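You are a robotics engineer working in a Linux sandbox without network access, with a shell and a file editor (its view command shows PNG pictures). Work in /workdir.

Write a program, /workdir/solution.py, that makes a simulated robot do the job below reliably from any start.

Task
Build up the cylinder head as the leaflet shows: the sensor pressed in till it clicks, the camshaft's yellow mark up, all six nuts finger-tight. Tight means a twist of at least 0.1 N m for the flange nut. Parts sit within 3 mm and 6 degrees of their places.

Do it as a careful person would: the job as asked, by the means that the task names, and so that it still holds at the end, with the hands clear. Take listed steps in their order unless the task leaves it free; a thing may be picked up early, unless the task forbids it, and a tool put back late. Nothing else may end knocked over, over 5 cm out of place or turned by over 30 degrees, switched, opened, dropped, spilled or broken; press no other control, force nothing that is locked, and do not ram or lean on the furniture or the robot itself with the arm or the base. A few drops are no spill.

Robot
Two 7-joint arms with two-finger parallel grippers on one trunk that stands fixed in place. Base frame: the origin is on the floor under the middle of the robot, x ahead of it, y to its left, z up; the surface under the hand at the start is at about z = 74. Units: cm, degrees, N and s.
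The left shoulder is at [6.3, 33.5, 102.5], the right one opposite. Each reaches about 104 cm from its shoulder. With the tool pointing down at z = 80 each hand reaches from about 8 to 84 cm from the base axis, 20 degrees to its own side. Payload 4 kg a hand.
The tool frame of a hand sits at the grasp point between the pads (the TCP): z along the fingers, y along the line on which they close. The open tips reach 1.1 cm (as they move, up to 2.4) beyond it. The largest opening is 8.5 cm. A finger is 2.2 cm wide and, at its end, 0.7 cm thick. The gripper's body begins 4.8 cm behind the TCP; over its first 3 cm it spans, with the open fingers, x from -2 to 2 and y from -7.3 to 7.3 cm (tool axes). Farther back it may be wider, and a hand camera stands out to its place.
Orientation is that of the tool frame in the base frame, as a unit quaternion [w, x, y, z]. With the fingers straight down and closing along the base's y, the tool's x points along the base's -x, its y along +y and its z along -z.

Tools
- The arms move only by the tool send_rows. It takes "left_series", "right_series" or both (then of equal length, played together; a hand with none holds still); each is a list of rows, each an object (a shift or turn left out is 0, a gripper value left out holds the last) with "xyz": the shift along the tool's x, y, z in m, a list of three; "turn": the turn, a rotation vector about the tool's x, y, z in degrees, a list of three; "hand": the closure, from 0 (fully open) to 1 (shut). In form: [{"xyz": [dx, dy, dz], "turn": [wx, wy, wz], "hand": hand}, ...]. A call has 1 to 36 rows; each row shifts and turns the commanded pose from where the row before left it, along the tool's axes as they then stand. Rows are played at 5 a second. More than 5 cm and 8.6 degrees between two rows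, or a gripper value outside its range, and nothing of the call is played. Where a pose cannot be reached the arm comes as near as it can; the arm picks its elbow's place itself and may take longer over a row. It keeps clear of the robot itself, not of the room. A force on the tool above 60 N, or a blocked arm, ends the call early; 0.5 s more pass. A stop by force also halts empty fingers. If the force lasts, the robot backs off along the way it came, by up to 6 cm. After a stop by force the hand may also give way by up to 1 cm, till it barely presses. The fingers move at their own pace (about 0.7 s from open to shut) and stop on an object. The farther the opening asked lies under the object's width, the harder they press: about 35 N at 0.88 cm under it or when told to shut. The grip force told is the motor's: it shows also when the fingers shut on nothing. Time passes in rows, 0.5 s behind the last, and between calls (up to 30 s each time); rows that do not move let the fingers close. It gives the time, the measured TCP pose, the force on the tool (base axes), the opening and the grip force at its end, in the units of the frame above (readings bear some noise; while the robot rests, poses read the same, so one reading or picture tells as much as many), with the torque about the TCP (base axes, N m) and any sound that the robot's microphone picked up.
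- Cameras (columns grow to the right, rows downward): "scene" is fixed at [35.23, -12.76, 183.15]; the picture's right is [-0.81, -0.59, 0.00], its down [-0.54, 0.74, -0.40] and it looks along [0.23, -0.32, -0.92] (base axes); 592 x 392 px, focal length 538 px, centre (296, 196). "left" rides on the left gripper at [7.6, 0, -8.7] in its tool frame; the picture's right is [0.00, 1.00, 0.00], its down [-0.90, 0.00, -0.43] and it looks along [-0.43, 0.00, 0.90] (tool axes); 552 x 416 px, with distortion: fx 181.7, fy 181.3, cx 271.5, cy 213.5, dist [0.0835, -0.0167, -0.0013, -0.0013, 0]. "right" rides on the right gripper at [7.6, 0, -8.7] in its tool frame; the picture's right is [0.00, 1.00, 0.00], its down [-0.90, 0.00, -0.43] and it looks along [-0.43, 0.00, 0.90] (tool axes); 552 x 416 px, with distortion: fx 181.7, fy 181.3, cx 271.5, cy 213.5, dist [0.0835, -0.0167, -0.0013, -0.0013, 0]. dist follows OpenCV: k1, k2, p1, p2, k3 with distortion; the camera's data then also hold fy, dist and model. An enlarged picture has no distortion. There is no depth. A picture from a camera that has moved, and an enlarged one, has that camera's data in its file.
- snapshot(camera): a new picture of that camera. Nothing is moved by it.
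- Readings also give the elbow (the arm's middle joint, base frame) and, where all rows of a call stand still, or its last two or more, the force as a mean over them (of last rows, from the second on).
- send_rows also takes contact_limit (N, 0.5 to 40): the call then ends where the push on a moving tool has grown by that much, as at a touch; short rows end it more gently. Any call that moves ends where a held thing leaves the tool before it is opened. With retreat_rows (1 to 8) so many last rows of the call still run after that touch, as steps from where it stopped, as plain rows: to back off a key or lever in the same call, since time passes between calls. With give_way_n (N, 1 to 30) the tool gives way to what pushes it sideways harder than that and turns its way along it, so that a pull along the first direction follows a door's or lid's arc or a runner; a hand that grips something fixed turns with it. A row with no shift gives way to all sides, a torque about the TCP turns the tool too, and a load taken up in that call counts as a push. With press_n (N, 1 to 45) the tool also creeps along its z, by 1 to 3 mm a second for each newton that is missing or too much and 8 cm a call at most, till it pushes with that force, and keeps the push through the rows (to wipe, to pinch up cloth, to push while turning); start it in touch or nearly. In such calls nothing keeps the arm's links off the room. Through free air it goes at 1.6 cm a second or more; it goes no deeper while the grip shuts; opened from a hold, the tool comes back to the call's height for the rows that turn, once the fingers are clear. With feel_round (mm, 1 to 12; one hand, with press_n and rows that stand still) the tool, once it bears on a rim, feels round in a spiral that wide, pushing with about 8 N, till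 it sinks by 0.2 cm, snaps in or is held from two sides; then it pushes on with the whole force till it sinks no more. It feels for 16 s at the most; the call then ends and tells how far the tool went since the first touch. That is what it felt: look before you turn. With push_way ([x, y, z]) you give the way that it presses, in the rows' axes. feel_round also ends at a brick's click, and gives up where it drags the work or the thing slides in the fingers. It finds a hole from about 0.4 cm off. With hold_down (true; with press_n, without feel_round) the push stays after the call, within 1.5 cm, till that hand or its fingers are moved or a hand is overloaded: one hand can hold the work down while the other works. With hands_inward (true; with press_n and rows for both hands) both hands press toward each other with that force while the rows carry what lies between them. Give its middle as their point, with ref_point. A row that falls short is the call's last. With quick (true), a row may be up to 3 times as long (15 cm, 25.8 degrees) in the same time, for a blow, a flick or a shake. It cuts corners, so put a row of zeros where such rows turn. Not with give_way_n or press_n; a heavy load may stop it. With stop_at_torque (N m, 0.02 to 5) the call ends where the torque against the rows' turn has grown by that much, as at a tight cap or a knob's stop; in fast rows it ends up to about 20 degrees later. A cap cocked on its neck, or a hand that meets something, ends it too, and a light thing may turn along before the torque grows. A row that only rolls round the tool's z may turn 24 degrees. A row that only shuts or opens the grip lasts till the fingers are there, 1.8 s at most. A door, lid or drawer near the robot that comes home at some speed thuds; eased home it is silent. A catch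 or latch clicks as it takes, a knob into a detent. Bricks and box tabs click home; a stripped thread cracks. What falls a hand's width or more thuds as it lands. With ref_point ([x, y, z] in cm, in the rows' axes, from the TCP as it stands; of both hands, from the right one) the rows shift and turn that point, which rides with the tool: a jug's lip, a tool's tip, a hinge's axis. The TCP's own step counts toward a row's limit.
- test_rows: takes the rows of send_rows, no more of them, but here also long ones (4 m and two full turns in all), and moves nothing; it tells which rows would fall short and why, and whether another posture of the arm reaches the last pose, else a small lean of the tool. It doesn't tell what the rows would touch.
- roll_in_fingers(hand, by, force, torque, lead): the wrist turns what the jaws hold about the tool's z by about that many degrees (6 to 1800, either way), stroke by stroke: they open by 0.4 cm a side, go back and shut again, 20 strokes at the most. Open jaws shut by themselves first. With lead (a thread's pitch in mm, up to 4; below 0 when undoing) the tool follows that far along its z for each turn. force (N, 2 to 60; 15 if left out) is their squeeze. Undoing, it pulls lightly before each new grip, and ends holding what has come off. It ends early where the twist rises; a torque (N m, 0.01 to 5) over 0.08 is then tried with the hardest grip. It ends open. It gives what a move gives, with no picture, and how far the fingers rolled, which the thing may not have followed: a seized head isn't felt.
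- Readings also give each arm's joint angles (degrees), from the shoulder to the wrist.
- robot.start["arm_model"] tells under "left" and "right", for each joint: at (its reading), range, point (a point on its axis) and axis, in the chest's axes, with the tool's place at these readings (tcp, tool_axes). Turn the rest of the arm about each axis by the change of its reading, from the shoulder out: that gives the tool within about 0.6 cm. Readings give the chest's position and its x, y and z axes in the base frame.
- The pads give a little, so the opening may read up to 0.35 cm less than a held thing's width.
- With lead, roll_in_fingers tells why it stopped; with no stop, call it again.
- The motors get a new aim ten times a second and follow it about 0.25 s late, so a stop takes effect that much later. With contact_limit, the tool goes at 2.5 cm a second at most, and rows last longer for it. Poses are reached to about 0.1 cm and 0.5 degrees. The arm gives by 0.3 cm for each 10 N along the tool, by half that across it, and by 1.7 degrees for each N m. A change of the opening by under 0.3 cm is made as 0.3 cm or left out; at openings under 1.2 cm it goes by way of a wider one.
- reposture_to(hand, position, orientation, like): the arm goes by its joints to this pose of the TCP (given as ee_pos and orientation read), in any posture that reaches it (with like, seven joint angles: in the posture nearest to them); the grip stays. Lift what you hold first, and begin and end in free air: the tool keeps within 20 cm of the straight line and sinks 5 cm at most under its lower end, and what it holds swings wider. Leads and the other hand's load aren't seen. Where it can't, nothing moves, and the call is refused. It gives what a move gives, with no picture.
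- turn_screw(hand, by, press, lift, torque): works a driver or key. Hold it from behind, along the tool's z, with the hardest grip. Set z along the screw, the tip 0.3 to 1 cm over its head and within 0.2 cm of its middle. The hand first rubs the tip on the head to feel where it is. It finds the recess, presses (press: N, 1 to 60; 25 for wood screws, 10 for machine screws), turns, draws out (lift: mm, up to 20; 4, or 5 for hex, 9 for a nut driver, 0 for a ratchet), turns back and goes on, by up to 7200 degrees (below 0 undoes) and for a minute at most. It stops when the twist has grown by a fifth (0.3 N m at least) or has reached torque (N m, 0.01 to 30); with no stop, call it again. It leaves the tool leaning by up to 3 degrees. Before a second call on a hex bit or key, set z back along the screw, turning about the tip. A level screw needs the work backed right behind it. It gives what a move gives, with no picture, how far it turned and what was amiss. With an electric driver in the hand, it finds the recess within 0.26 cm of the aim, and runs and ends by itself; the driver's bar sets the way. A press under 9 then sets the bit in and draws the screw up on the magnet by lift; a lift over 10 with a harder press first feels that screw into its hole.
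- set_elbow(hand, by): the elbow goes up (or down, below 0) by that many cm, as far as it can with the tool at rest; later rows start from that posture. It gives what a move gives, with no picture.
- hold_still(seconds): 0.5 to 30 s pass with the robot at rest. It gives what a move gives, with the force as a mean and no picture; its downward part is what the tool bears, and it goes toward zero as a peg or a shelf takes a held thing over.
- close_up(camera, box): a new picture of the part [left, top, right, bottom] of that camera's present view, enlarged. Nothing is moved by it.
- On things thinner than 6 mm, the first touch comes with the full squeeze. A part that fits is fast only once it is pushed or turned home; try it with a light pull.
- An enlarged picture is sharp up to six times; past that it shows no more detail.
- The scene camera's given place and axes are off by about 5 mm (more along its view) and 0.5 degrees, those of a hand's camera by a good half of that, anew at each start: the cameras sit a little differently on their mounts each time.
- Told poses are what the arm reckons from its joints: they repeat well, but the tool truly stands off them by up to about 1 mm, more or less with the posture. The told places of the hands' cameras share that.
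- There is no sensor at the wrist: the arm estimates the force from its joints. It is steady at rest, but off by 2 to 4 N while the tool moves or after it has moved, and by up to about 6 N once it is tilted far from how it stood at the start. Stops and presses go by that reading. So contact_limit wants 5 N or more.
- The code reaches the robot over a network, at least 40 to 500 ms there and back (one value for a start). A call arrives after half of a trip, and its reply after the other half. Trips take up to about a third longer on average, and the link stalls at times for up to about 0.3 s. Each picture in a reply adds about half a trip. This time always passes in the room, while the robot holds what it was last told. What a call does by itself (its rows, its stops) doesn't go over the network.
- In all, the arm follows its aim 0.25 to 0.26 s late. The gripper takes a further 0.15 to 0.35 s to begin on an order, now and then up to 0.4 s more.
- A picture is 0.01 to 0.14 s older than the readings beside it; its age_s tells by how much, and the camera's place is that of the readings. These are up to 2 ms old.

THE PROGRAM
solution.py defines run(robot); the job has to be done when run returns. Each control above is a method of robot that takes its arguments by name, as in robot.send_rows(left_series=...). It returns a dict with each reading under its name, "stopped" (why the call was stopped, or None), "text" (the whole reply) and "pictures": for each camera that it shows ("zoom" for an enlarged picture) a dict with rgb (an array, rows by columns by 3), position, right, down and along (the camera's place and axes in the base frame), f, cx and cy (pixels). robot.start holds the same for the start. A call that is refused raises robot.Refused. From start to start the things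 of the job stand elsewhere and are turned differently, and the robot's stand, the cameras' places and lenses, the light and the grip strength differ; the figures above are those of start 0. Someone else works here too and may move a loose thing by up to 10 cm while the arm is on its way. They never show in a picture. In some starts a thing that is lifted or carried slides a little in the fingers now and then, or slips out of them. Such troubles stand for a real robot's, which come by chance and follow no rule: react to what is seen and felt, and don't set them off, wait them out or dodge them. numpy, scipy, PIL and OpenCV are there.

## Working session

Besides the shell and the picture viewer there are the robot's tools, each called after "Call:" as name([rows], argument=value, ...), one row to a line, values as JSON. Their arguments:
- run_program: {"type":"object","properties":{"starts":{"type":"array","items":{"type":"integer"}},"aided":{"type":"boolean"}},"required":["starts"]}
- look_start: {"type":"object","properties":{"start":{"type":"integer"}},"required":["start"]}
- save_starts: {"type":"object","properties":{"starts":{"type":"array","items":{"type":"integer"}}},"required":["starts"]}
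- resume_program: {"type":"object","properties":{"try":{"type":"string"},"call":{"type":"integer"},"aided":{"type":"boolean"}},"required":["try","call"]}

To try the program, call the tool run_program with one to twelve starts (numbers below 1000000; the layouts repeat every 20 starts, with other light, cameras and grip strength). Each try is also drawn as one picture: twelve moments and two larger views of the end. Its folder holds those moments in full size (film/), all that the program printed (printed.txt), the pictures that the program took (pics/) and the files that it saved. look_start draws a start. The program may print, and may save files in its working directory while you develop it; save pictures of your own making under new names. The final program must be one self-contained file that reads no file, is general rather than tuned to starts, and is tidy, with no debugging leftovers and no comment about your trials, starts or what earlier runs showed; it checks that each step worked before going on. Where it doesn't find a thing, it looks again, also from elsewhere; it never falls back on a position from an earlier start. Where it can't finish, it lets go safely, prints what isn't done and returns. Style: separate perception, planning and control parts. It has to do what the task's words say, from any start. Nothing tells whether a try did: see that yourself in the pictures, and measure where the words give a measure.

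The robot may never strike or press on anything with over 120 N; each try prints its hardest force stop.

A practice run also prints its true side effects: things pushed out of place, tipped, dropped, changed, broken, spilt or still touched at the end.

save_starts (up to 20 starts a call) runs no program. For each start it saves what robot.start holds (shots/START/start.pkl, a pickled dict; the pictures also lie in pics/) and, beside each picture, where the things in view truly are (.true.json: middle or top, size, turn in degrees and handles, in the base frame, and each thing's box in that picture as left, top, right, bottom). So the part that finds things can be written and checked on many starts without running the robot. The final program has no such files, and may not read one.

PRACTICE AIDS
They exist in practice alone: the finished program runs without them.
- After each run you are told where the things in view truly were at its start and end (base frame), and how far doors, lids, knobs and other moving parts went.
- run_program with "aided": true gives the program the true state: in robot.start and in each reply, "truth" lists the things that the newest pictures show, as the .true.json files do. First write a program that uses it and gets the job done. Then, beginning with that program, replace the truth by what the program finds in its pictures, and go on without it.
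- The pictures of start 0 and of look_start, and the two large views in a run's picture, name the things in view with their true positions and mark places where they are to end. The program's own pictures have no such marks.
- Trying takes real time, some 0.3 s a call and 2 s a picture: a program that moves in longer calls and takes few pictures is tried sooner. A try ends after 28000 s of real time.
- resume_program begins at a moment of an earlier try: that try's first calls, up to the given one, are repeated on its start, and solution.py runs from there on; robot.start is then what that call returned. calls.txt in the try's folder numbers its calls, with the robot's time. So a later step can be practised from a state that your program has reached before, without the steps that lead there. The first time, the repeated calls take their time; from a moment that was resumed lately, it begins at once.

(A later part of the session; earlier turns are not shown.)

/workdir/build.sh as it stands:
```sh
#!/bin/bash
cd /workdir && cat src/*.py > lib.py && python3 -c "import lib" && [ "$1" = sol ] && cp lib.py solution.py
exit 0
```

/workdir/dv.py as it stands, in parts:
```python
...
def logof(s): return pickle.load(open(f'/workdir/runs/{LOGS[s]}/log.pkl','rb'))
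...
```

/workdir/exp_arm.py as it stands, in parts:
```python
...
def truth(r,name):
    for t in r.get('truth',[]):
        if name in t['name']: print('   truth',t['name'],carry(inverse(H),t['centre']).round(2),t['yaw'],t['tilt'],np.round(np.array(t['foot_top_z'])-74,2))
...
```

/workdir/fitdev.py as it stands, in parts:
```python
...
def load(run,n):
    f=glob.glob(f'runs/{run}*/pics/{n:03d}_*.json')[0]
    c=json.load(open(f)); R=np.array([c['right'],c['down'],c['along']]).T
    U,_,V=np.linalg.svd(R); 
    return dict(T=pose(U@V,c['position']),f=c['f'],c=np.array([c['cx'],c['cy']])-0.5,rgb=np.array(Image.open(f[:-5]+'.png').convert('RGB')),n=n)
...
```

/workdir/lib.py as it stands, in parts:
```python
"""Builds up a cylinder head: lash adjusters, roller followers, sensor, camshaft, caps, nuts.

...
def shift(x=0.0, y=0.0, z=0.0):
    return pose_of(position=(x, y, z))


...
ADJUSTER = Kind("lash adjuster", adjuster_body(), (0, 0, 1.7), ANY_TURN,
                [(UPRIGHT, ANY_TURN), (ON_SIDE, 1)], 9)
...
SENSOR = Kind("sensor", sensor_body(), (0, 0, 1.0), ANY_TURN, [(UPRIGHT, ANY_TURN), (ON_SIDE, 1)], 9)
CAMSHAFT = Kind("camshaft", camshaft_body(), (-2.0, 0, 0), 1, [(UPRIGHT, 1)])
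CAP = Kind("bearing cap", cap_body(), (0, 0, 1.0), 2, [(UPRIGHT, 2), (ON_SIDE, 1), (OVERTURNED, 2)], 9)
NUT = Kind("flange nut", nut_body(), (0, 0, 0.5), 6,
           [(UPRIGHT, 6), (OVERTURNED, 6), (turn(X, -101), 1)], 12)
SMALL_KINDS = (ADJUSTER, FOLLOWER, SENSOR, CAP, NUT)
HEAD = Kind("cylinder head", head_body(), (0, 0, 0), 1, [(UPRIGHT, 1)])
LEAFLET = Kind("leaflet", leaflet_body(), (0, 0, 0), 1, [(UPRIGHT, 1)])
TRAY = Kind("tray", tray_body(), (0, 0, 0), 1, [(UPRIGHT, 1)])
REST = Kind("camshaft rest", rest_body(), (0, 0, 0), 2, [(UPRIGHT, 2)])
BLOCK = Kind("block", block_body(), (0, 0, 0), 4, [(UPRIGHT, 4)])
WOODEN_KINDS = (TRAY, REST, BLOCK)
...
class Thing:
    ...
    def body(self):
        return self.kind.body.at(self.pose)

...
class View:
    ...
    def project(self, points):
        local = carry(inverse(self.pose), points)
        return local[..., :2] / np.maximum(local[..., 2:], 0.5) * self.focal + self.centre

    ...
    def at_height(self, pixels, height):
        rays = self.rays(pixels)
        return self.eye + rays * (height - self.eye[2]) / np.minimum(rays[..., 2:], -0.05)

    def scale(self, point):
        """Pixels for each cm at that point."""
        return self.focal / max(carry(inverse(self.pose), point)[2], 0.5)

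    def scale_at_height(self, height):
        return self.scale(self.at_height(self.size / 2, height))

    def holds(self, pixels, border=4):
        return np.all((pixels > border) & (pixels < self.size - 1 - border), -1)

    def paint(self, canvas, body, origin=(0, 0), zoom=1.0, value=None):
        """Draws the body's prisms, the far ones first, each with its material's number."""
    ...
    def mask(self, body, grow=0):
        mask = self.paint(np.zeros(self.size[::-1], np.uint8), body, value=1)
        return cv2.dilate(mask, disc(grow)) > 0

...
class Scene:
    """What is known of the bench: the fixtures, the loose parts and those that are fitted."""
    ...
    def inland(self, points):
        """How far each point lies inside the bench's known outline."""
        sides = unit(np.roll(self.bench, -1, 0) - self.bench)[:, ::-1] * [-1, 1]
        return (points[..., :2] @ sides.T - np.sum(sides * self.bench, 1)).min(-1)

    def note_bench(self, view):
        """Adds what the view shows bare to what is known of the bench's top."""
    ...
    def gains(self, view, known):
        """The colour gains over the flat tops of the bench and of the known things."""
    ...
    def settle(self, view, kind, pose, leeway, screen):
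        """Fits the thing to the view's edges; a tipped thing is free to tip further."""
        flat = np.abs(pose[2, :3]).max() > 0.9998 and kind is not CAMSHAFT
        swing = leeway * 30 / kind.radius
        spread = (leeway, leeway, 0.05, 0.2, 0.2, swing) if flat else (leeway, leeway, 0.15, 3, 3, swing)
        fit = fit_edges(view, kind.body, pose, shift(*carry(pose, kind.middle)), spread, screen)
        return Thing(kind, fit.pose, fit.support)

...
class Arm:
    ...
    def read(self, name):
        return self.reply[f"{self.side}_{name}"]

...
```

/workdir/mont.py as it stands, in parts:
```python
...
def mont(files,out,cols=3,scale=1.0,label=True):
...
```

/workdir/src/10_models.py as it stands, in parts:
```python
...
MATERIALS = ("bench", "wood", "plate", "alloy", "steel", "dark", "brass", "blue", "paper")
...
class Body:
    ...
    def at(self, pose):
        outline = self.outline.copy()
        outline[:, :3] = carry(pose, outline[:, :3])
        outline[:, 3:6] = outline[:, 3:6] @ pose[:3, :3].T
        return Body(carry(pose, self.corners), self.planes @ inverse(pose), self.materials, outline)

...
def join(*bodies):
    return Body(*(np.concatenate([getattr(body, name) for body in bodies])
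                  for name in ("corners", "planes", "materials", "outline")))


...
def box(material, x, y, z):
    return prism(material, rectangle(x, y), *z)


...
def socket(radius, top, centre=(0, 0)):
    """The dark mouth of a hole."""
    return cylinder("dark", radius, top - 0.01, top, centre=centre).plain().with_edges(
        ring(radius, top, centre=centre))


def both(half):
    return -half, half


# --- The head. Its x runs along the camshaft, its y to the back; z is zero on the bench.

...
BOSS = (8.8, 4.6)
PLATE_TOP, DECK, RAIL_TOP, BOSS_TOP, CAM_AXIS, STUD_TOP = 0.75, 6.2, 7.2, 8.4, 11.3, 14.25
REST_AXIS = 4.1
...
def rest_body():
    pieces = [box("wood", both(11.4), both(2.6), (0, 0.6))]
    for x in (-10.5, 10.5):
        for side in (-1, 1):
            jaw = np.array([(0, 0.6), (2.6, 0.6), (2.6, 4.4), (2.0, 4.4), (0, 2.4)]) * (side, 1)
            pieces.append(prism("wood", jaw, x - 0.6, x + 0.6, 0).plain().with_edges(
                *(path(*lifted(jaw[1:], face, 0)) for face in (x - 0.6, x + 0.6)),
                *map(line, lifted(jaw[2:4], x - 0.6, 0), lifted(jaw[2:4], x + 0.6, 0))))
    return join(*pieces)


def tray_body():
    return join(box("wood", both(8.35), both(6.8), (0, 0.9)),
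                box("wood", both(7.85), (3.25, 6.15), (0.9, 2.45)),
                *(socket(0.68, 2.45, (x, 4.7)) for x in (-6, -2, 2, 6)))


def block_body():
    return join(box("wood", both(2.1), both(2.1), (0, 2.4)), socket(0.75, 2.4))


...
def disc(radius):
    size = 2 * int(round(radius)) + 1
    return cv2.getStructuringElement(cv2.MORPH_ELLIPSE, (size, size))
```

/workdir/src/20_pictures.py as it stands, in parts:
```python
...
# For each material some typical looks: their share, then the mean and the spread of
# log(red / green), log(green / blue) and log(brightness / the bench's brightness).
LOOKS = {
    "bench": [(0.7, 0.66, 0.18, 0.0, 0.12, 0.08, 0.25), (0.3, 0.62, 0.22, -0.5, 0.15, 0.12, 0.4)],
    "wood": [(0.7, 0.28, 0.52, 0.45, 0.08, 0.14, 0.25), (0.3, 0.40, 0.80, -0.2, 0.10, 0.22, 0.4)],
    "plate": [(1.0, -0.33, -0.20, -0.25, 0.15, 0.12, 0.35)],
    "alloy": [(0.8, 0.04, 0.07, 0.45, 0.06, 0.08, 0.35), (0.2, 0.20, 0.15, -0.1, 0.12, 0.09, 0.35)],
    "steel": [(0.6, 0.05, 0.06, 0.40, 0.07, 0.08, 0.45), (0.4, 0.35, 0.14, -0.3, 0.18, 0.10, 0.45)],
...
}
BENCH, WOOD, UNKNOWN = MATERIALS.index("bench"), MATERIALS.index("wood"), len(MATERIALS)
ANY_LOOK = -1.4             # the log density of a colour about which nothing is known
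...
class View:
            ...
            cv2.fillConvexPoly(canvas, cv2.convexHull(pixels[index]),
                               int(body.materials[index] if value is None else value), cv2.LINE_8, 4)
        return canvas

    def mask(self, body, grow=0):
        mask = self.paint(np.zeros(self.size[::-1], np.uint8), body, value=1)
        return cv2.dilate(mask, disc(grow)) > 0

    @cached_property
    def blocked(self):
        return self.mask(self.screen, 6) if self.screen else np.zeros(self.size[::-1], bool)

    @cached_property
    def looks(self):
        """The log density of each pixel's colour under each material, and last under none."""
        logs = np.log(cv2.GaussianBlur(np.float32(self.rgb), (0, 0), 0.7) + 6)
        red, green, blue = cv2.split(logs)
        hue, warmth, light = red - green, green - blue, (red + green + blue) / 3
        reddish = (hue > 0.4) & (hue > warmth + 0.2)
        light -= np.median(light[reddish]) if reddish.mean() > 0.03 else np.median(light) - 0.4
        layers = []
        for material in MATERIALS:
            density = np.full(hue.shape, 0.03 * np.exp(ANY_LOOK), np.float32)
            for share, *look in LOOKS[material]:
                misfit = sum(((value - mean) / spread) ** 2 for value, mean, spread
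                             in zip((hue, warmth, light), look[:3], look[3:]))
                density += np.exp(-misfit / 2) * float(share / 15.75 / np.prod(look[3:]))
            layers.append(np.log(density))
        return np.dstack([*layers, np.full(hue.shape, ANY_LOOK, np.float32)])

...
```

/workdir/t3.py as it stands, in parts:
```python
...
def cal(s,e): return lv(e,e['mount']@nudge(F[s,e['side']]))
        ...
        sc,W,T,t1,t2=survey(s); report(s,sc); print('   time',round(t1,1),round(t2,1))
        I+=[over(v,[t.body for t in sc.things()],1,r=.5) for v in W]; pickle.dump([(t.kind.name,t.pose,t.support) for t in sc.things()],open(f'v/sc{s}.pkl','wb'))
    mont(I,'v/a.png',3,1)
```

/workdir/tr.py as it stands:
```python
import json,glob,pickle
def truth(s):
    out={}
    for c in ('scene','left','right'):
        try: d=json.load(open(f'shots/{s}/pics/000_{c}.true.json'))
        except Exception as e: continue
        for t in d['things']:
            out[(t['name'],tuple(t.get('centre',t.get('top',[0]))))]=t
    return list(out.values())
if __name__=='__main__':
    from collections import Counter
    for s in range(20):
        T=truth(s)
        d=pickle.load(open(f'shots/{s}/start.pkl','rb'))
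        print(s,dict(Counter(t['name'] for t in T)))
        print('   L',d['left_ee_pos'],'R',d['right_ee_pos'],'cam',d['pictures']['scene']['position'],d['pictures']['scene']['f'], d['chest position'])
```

```bash
cd /workdir && export OMP_NUM_THREADS=1 OPENBLAS_NUM_THREADS=1 && python3 - <<'E'
s=open('src/10_models.py').read()
s=s.replace('box("wood", both(11.4), both(2.6), (0, 0.6))','box("wood", both(11.75), both(2.6), (0, 0.65))').replace("[(0, 0.6), (2.6, 0.6), (2.6, 4.4)","[(0, 0.65), (2.6, 0.65), (2.6, 4.4)").replace("x - 0.6","x - 0.7").replace("x + 0.6","x + 0.7")
s=s.replace('''join(box("wood", both(8.35), both(6.8), (0, 0.9)),
                box("wood", both(7.85), (3.25, 6.15), (0.9, 2.45)),
                *(socket(0.68, 2.45, (x, 4.7)) for x in (-6, -2, 2, 6)))''','''join(box("wood", both(8.5), both(7.0), (0, 0.85)), box("wood", both(8.0), (3.3, 6.3), (0.85, 2.2)),
                *(socket(0.655, 2.2, (x, 4.8)) for x in (-6, -2, 2, 6)))''')
s=s.replace('box("wood", both(2.1), both(2.1), (0, 2.4)), socket(0.75, 2.4)','box("wood", both(2.2), both(2.2), (0, 2.1)), socket(0.76, 2.1)')
s=s.replace("STUD_TOP = 0.75,","STUD_TOP = 0.8,")
open('src/10_models.py','w').write(s)
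E
./build.sh; cat > lab.py <<'E'
"""dev: labelled colour samples"""
from t3 import *
K={k.name:k for k in (*SMALL_KINDS,*WOODEN_KINDS,HEAD,LEAFLET,CAMSHAFT)}
def feats(v):
    logs=np.log(cv2.GaussianBlur(np.float32(v.rgb),(0,0),.7)+6); r,g,b=cv2.split(logs); return np.dstack([r-g,g-b,(r+g+b)/3])
out=[]; rng=np.random.default_rng(0)
for s in (20,36,26,32,37,38,27):
    S=[Thing(K[n],p,q) for n,p,q in pickle.load(open(f'v/sc{s}.pkl','rb'))]; V=[(e['side'],cal(s,e)) for e in logof(s) if e['tag'] in('tile','wide','head')]
    sc=Scene(S[0]); [sc.note_bench(v) for _,v in V]
    good=[t for t in S if t.kind not in SMALL_KINDS or (t.support>.72 and t.kind is not ADJUSTER) or t.kind is SENSOR]
    other=[]
    for t in truth(s%20):
        c=np.array(t.get('centre',[0,0,0]))
        if t['name']=='lash adjuster' and c[2]>75: good.append(Thing(ADJUSTER,shift(*(c-1.8*Z))))
        elif t['name'] in('lash adjuster','roller follower','flange nut'): other.append(c)
    good+=[t for t in S if t.kind is ADJUSTER and any(np.linalg.norm(t.middle-c)<.4 for c in other)]
    for side,v in V:
        F_=feats(v); rows,cols=np.mgrid[:v.size[1],:v.size[0]]; on=sc.inland(v.at_height(np.dstack([cols,rows]),74))>1
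        L=np.where(on,0,99).astype(np.uint8); Kd=L.copy()
        for c in other: cv2.circle(L,tuple(np.int32(v.project(c))),int(3.2*v.scale(c)),99,-1)
        for t in sorted(good,key=lambda t:(t.kind not in(HEAD,*WOODEN_KINDS,LEAFLET))):
            if t.kind in SMALL_KINDS and v.holds(v.project(t.middle),10): t=Thing(t.kind,sc.settle(v,t.kind,t.pose,.06,None).pose)
            vis=np.ones_like(on) if t.kind not in SMALL_KINDS else ~v.mask(HEAD.body.at(S[0].pose))&~v.mask(join(*[q.body for q in S if q.kind is CAMSHAFT]))
            l=v.paint(np.full_like(L,99),t.body); m=(l<99)&vis; L[m]=l[m]; Kd[m]=list(K).index(t.kind.name)+1
        L[v.blocked]=99; edge=cv2.dilate(L,disc(1))!=cv2.erode(L,disc(1)); L[edge]=99
        ref=np.median(F_[L==0],0) if (L==0).sum()>500 else None
        if ref is None: continue
        for m in range(len(MATERIALS)):
            for k in np.unique(Kd[L==m]):
                f=F_[(L==m)&(Kd==k)]; out.append(dict(s=s,side=side,m=MATERIALS[m],k=(['-']+list(K))[k] if k<99 else '-',ref=ref,f=f[rng.permutation(len(f))[:1500]],scale=v.scale_at_height(74)))
pickle.dump(out,open('v/lab.pkl','wb'))
E
python3 lab.py; cat > t2.py <<'E'
import pickle,numpy as np
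O=pickle.load(open('v/lab.pkl','rb')); np.set_printoptions(precision=2,suppress=True,linewidth=200)
for c in sorted({(o['s'],o['side']) for o in O}):
    r=[]
    for m,k in(('bench','-'),('alloy','cylinder head'),('wood','tray'),('plate','cylinder head'),('dark','roller follower'),('brass','flange nut')):
        f=[o['f']-o['ref']*[0,0,1] for o in O if (o['s'],o['side'])==c and o['m']==m and o['k']==k]
        r.append(str(np.median(np.vstack(f),0)) if f else '-')
    print(c,*r)
E
python3 t2.py
```

```text
(20, 'left') [0.6  0.29 0.  ] [0.08 0.14 0.53] [0.34 0.53 0.38] [-0.12 -0.06 -0.05] [ 0.26  0.13 -0.28] [0.23 0.66 0.2 ]
(20, 'right') [0.57 0.29 0.  ] [0.08 0.14 0.47] [0.29 0.47 0.49] [-0.11 -0.04 -0.19] [ 0.09  0.08 -0.17] [0.23 0.64 0.14]
(26, 'left') [ 0.66  0.3  -0.  ] [0.16 0.16 0.57] [0.4  0.52 0.42] [-0.04 -0.03 -0.27] - [0.3  0.6  0.23]
(26, 'right') [ 0.56  0.25 -0.  ] [0.06 0.12 0.23] [ 0.44  0.52 -0.47] [-0.17 -0.08 -0.2 ] - [0.2  0.61 0.25]
(27, 'left') [0.47 0.14 0.  ] [-0.01  0.02  0.55] [0.2  0.33 0.5 ] [-0.18 -0.17 -0.18] [ 0.02 -0.05 -0.4 ] [0.16 0.56 0.12]
(27, 'right') [0.58 0.17 0.  ] [0.05 0.04 0.6 ] [0.31 0.41 0.16] [-0.11 -0.15 -0.05] [ 0.22  0.02 -0.52] [0.32 0.67 0.01]
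(32, 'left') [0.53 0.24 0.  ] [0.03 0.11 0.58] [0.25 0.45 0.5 ] [-0.13 -0.07 -0.26] [ 0.04  0.04 -0.14] [0.16 0.54 0.33]
(32, 'right') [ 0.52  0.24 -0.  ] [0.03 0.1  0.24] [0.28 0.48 0.11] [-0.22 -0.11 -0.18] [ 0.07  0.04 -0.26] [0.21 0.62 0.12]
(36, 'left') [0.56 0.23 0.  ] [0.06 0.1  0.51] [0.29 0.44 0.46] [-0.16 -0.11 -0.06] [ 0.08  0.03 -0.33] [0.25 0.62 0.05]
(36, 'right') [0.5  0.18 0.  ] [-0.01  0.06  0.51] [0.22 0.42 0.44] [-0.2  -0.14 -0.12] [ 0.03 -0.01 -0.54] [ 0.24  0.64 -0.12]
(37, 'left') [ 0.6   0.22 -0.  ] [0.1  0.1  0.54] [0.32 0.42 0.49] [-0.07 -0.09 -0.17] [ 0.15  0.04 -0.41] [ 0.32  0.74 -0.03]
(37, 'right') [ 0.56  0.19 -0.  ] [0.06 0.06 0.2 ] [0.32 0.44 0.38] [-0.18 -0.16 -0.14] [ 0.23  0.01 -0.8 ] [ 0.26  0.6  -0.  ]
(38, 'left') [ 0.48  0.18 -0.  ] [-0.    0.04  0.5 ] [0.19 0.36 0.46] [-0.17 -0.14 -0.03] [ 0.02 -0.02 -0.3 ] [0.16 0.55 0.12]
(38, 'right') [ 0.54  0.22 -0.  ] [0.06 0.08 0.37] [0.29 0.46 0.22] [-0.2  -0.14 -0.07] - [0.22 0.57 0.08]
```

```bash
cd /workdir && export OMP_NUM_THREADS=1 OPENBLAS_NUM_THREADS=1 && cat > gmm.py <<'E'
import pickle,numpy as np,re
O=pickle.load(open('v/lab.pkl','rb')); rng=np.random.default_rng(0)
def em(f,k):
    best=None
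    for _ in range(4):
        mu=f[rng.choice(len(f),k)]; sd=np.tile(f.std(0),(k,1)); w=np.ones(k)/k
        for _ in range(60):
            p=w*np.exp(-(((f[:,None]-mu)/sd)**2).sum(2)/2)/sd.prod(1)/15.75; tot=p.sum(1)+.03*np.exp(-1.4); r=p/tot[:,None]
            n=r.sum(0); w=n/n.sum(); mu=r.T@f/n[:,None]; sd=np.sqrt(r.T@f**2/n[:,None]-mu**2+np.array([.02,.02,.08])**2)
        if best is None or np.log(tot).mean()>best[0]: best=np.log(tot).mean(),w,mu,sd
    return best
W={'bench':(3,{'-':1}),'wood':(3,{'tray':2,'block':1,'camshaft rest':2}),'plate':(2,{'cylinder head':1}),
   'alloy':(3,{'cylinder head':1,'bearing cap':2,'camshaft':1,'roller follower':1}),'steel':(3,{'lash adjuster':1}),
   'dark':(3,{'roller follower':3,'sensor':2,'camshaft':1}),'brass':(3,{'flange nut':3,'roller follower':2,'camshaft':1}),'blue':(2,{'sensor':1}),'paper':(2,{'leaflet':1})}
txt='LOOKS = {\n'
for m,(k,ks) in W.items():
    F=[]
    for kind,wt in ks.items():
        f=np.vstack([o['f']-o['ref'] for o in O if o['m']==m and o['k']==kind and (o['scale']>10 or m in('paper','bench'))]); F.append(f[rng.choice(len(f),4000*wt)])
    ll,w,mu,sd=em(np.vstack(F),k); print(m,round(ll,2))
    rows=['('+', '.join(f'{x:.2f}'.replace('-0.00','0.00') for x in (w[i],*mu[i],*sd[i]))+')' for i in np.argsort(-w)]
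    txt+=f'    "{m}": ['+(',\n'+' '*(9+len(m))).join(rows)+'],\n'
txt+='}\n'; print(txt)
s=open('src/20_pictures.py').read(); s=s[:s.index('LOOKS = {')]+txt+s[s.index('BENCH, WOOD'):]; open('src/20_pictures.py','w').write(s)
E
python3 gmm.py; python3 - <<'E'
s=open('/workdir/src/20_pictures.py').read()
old=s[s.index('        hue, warmth, light = red - green'):s.index('    @cached_property\n    def smooth')]
new='''        channels = np.array([red - green, green - blue, (red + green + blue) / 3])
        hue, warmth, light = some = channels[:, ::4, ::4]
        reddish = (hue > 0.35) & (hue > warmth + 0.18)
        bench = np.median(some[:, reddish], 1) if reddish.mean() > 0.03 else (0.55, 0.22, np.median(light) - 0.4)
        channels -= np.float32(bench)[:, None, None]
        layers = []
        for material in MATERIALS:
            density = np.full(red.shape, 0.03 * np.exp(ANY_LOOK), np.float32)
            for share, *look in LOOKS[material]:
                misfit = sum(((value - mean) / spread) ** 2 for value, mean, spread
                             in zip(channels, look[:3], look[3:]))
                density += np.exp(-np.minimum(misfit, 40) / 2) * float(share / 15.75 / np.prod(look[3:]))
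            layers.append(np.log(density))
        return np.dstack([*layers, np.full(red.shape, ANY_LOOK, np.float32)])

'''
s=s.replace(old,new).replace("# log(red / green), log(green / blue) and log(brightness / the bench's brightness).","# log(red / green), log(green / blue) and log(brightness), each less that of the bare bench.")
open('/workdir/src/20_pictures.py','w').write(s)
E
./build.sh; python3 t3.py 20 36 26 32 37 38 27
```

```text
bench 4.46
wood 2.65
plate 1.83
alloy 2.93
steel 2.38
dark 1.68
brass -0.2
blue 1.71
paper 3.96
LOOKS = {
    "bench": [(0.80, 0.01, 0.01, -0.03, 0.04, 0.03, 0.13),
              (0.15, -0.08, -0.03, 0.16, 0.04, 0.03, 0.14),
              (0.05, -0.04, -0.03, -0.44, 0.06, 0.04, 0.22)],
    "wood": [(0.43, -0.31, 0.18, 0.59, 0.04, 0.04, 0.14),
             (0.38, -0.23, 0.25, 0.19, 0.04, 0.05, 0.25),
             (0.18, -0.10, 0.29, -0.46, 0.06, 0.11, 0.26)],
    "plate": [(0.72, -0.71, -0.34, -0.18, 0.08, 0.04, 0.32),
              (0.28, -0.49, -0.22, -0.18, 0.12, 0.06, 0.60)],
    "alloy": [(0.74, -0.49, -0.14, 0.66, 0.04, 0.03, 0.27),
              (0.17, -0.41, -0.11, -0.12, 0.08, 0.05, 0.32),
              (0.08, -0.21, -0.01, -0.53, 0.09, 0.09, 0.48)],
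    "steel": [(0.54, -0.46, -0.15, 0.58, 0.06, 0.04, 0.32),
              (0.31, -0.15, -0.06, -0.24, 0.08, 0.04, 0.19),
              (0.15, 0.06, 0.02, -0.64, 0.07, 0.04, 0.21)],
    "dark": [(0.43, -0.50, -0.21, -0.11, 0.05, 0.04, 0.38),
             (0.41, -0.39, -0.15, -0.83, 0.09, 0.04, 0.37),
             (0.16, -0.15, -0.08, -1.15, 0.11, 0.07, 0.39)],
    "brass": [(0.44, -0.29, 0.76, 0.03, 0.06, 0.46, 0.29),
              (0.32, -0.15, 0.63, -0.60, 0.09, 0.30, 0.40),
              (0.24, -0.41, 0.26, 0.61, 0.06, 0.16, 0.27)],
    "blue": [(0.53, -0.97, -0.75, -0.19, 0.08, 0.04, 0.20),
             (0.47, -0.73, -0.63, -0.10, 0.12, 0.07, 0.37)],
    "paper": [(0.84, -0.49, -0.11, 0.82, 0.03, 0.03, 0.19),
              (0.16, -0.40, -0.12, -0.10, 0.26, 0.13, 0.30)],
}

20 {'head': 1, 'leaflet': 1, 'tray': 1, 'rest': 1, 'block': 1, 'camshaft': 1, 'sensor': 1, 'follower': 4, 'adjuster': 4, 'nut': 6, 'cap': 3}
   off flange nut [ 48.3 -83.   74.6] [-0.25  0.06 -0.05] 0.8
   low [('lash adjuster', 0.6, [-39.0, 4.0, 2.0]), ('lash adjuster', 0.58, [-31.0, 8.0, 2.0])]
   time 2.0 29.3
36 {'head': 1, 'leaflet': 1, 'tray': 1, 'rest': 1, 'block': 1, 'camshaft': 1, 'cap': 3, 'sensor': 1, 'follower': 5, 'adjuster': 5, 'nut': 6}
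   off roller follower [15.5 69.4 75.8] [-0.22 -0.01 -0.88] 0.74
   off lash adjuster [34.3 49.  76.6] [-0.19  0.06 -0.86] 0.72
   low [('lash adjuster', 0.61, [-32.0, -6.0, 1.0])]
   time 2.2 21.2
26 {'head': 1, 'leaflet': 1, 'block': 1, 'tray': 1, 'rest': 1, 'camshaft': 1, 'follower': 4, 'adjuster': 3, 'cap': 3, 'sensor': 1, 'nut': 6}
   off lash adjuster [61.1 30.6 76.7] [15.26 12.3  -0.95] 0.62
   low [('lash adjuster', 0.62, [-36.0, 10.0, 2.0])]
   time 2.4 27.1
32 {'head': 1, 'leaflet': 1, 'rest': 1, 'block': 1, 'tray': 1, 'camshaft': 1, 'cap': 3, 'follower': 4, 'adjuster': 4, 'nut': 6, 'sensor': 1}
   low []
   time 2.5 35.8
37 {'head': 1, 'leaflet': 1, 'tray': 1, 'block': 1, 'rest': 1, 'camshaft': 1, 'follower': 4, 'adjuster': 4, 'nut': 6, 'sensor': 1, 'cap': 3}
   off roller follower [55.8 29.7 75.3] [-0.15  0.11 -0.44] 0.64
   low [('roller follower', 0.64, [-13.0, -10.0, 1.0]), ('sensor', 0.64, [-42.0, -4.0, 1.0]), ('lash adjuster', 0.61, [-18.0, -7.0, 1.0]), ('lash adjuster', 0.56, [-30.0, 6.0, 2.0])]
   time 3.0 30.3
38 {'head': 1, 'leaflet': 1, 'rest': 1, 'tray': 1, 'block': 1, 'camshaft': 1, 'follower': 4, 'adjuster': 2, 'nut': 6, 'sensor': 1, 'cap': 3}
   off lash adjuster [87.9 21.1 75.8] [-14.59   4.2   -0.05] 0.52
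   off lash adjuster [58.9 23.7 76.7] [14.41  1.6  -0.95] 0.52
   low [('sensor', 0.62, [-42.0, -5.0, 1.0]), ('lash adjuster', 0.52, [-29.0, 7.0, 2.0])]
   time 2.1 26.1
27 {'head': 1, 'leaflet': 1, 'rest': 1, 'block': 1, 'tray': 1, 'camshaft': 1, 'cap': 3, 'follower': 7, 'adjuster': 4, 'nut': 6, 'sensor': 1}
   off camshaft [43.7 34.  76.2] [-3.87  7.61  5.73] 0.5
   low [('camshaft', 0.5, [-6.0, -8.0, 8.0]), ('roller follower', 0.49, [13.0, -12.0, 1.0]), ('roller follower', 0.48, [4.0, -10.0, 1.0]), ('roller follower', 0.46, [1.0, -10.0, 1.0]), ('sensor', 0.61, [-26.0, -14.0, 1.0]), ('roller follower', 0.62, [-15.0, 2.0, 2.0]), ('lash adjuster', 0.5, [-34.0, 8.0, 2.0])]
   time 3.1 35.9
```

```bash
cd /workdir && export OMP_NUM_THREADS=1 OPENBLAS_NUM_THREADS=1 && cat > t2.py <<'E'
from t3 import *
K={k.name:k for k in (*SMALL_KINDS,*WOODEN_KINDS,HEAD,LEAFLET,CAMSHAFT)}
I=[]
for s,ks in ((26,(0,3,4,6,9)),(38,(0,3,6,9))):
    S=[Thing(K[n],p,q) for n,p,q in pickle.load(open(f'v/sc{s}.pkl','rb'))]; V=[cal(s,e) for e in logof(s) if e['tag'] in('tile',)]
    sc=Scene(S[0]); [sc.note_bench(v) for v in V]
    for k in ks:
        v=V[k]; g=sc.gains(v,[t for t in S if t.kind not in SMALL_KINDS]); im=v.rgb.copy(); odd=g[...,UNKNOWN]>1.2
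        im[~g.any(2)]//=2; im[odd]=(0,255,255); im[cv2.morphologyEx(np.uint8(odd),cv2.MORPH_OPEN,disc(2))>0]=(0,255,0); I.append(im)
mont(I,'v/a.png',3,1)
E
python3 t2.py
```

```text
(no output)
```

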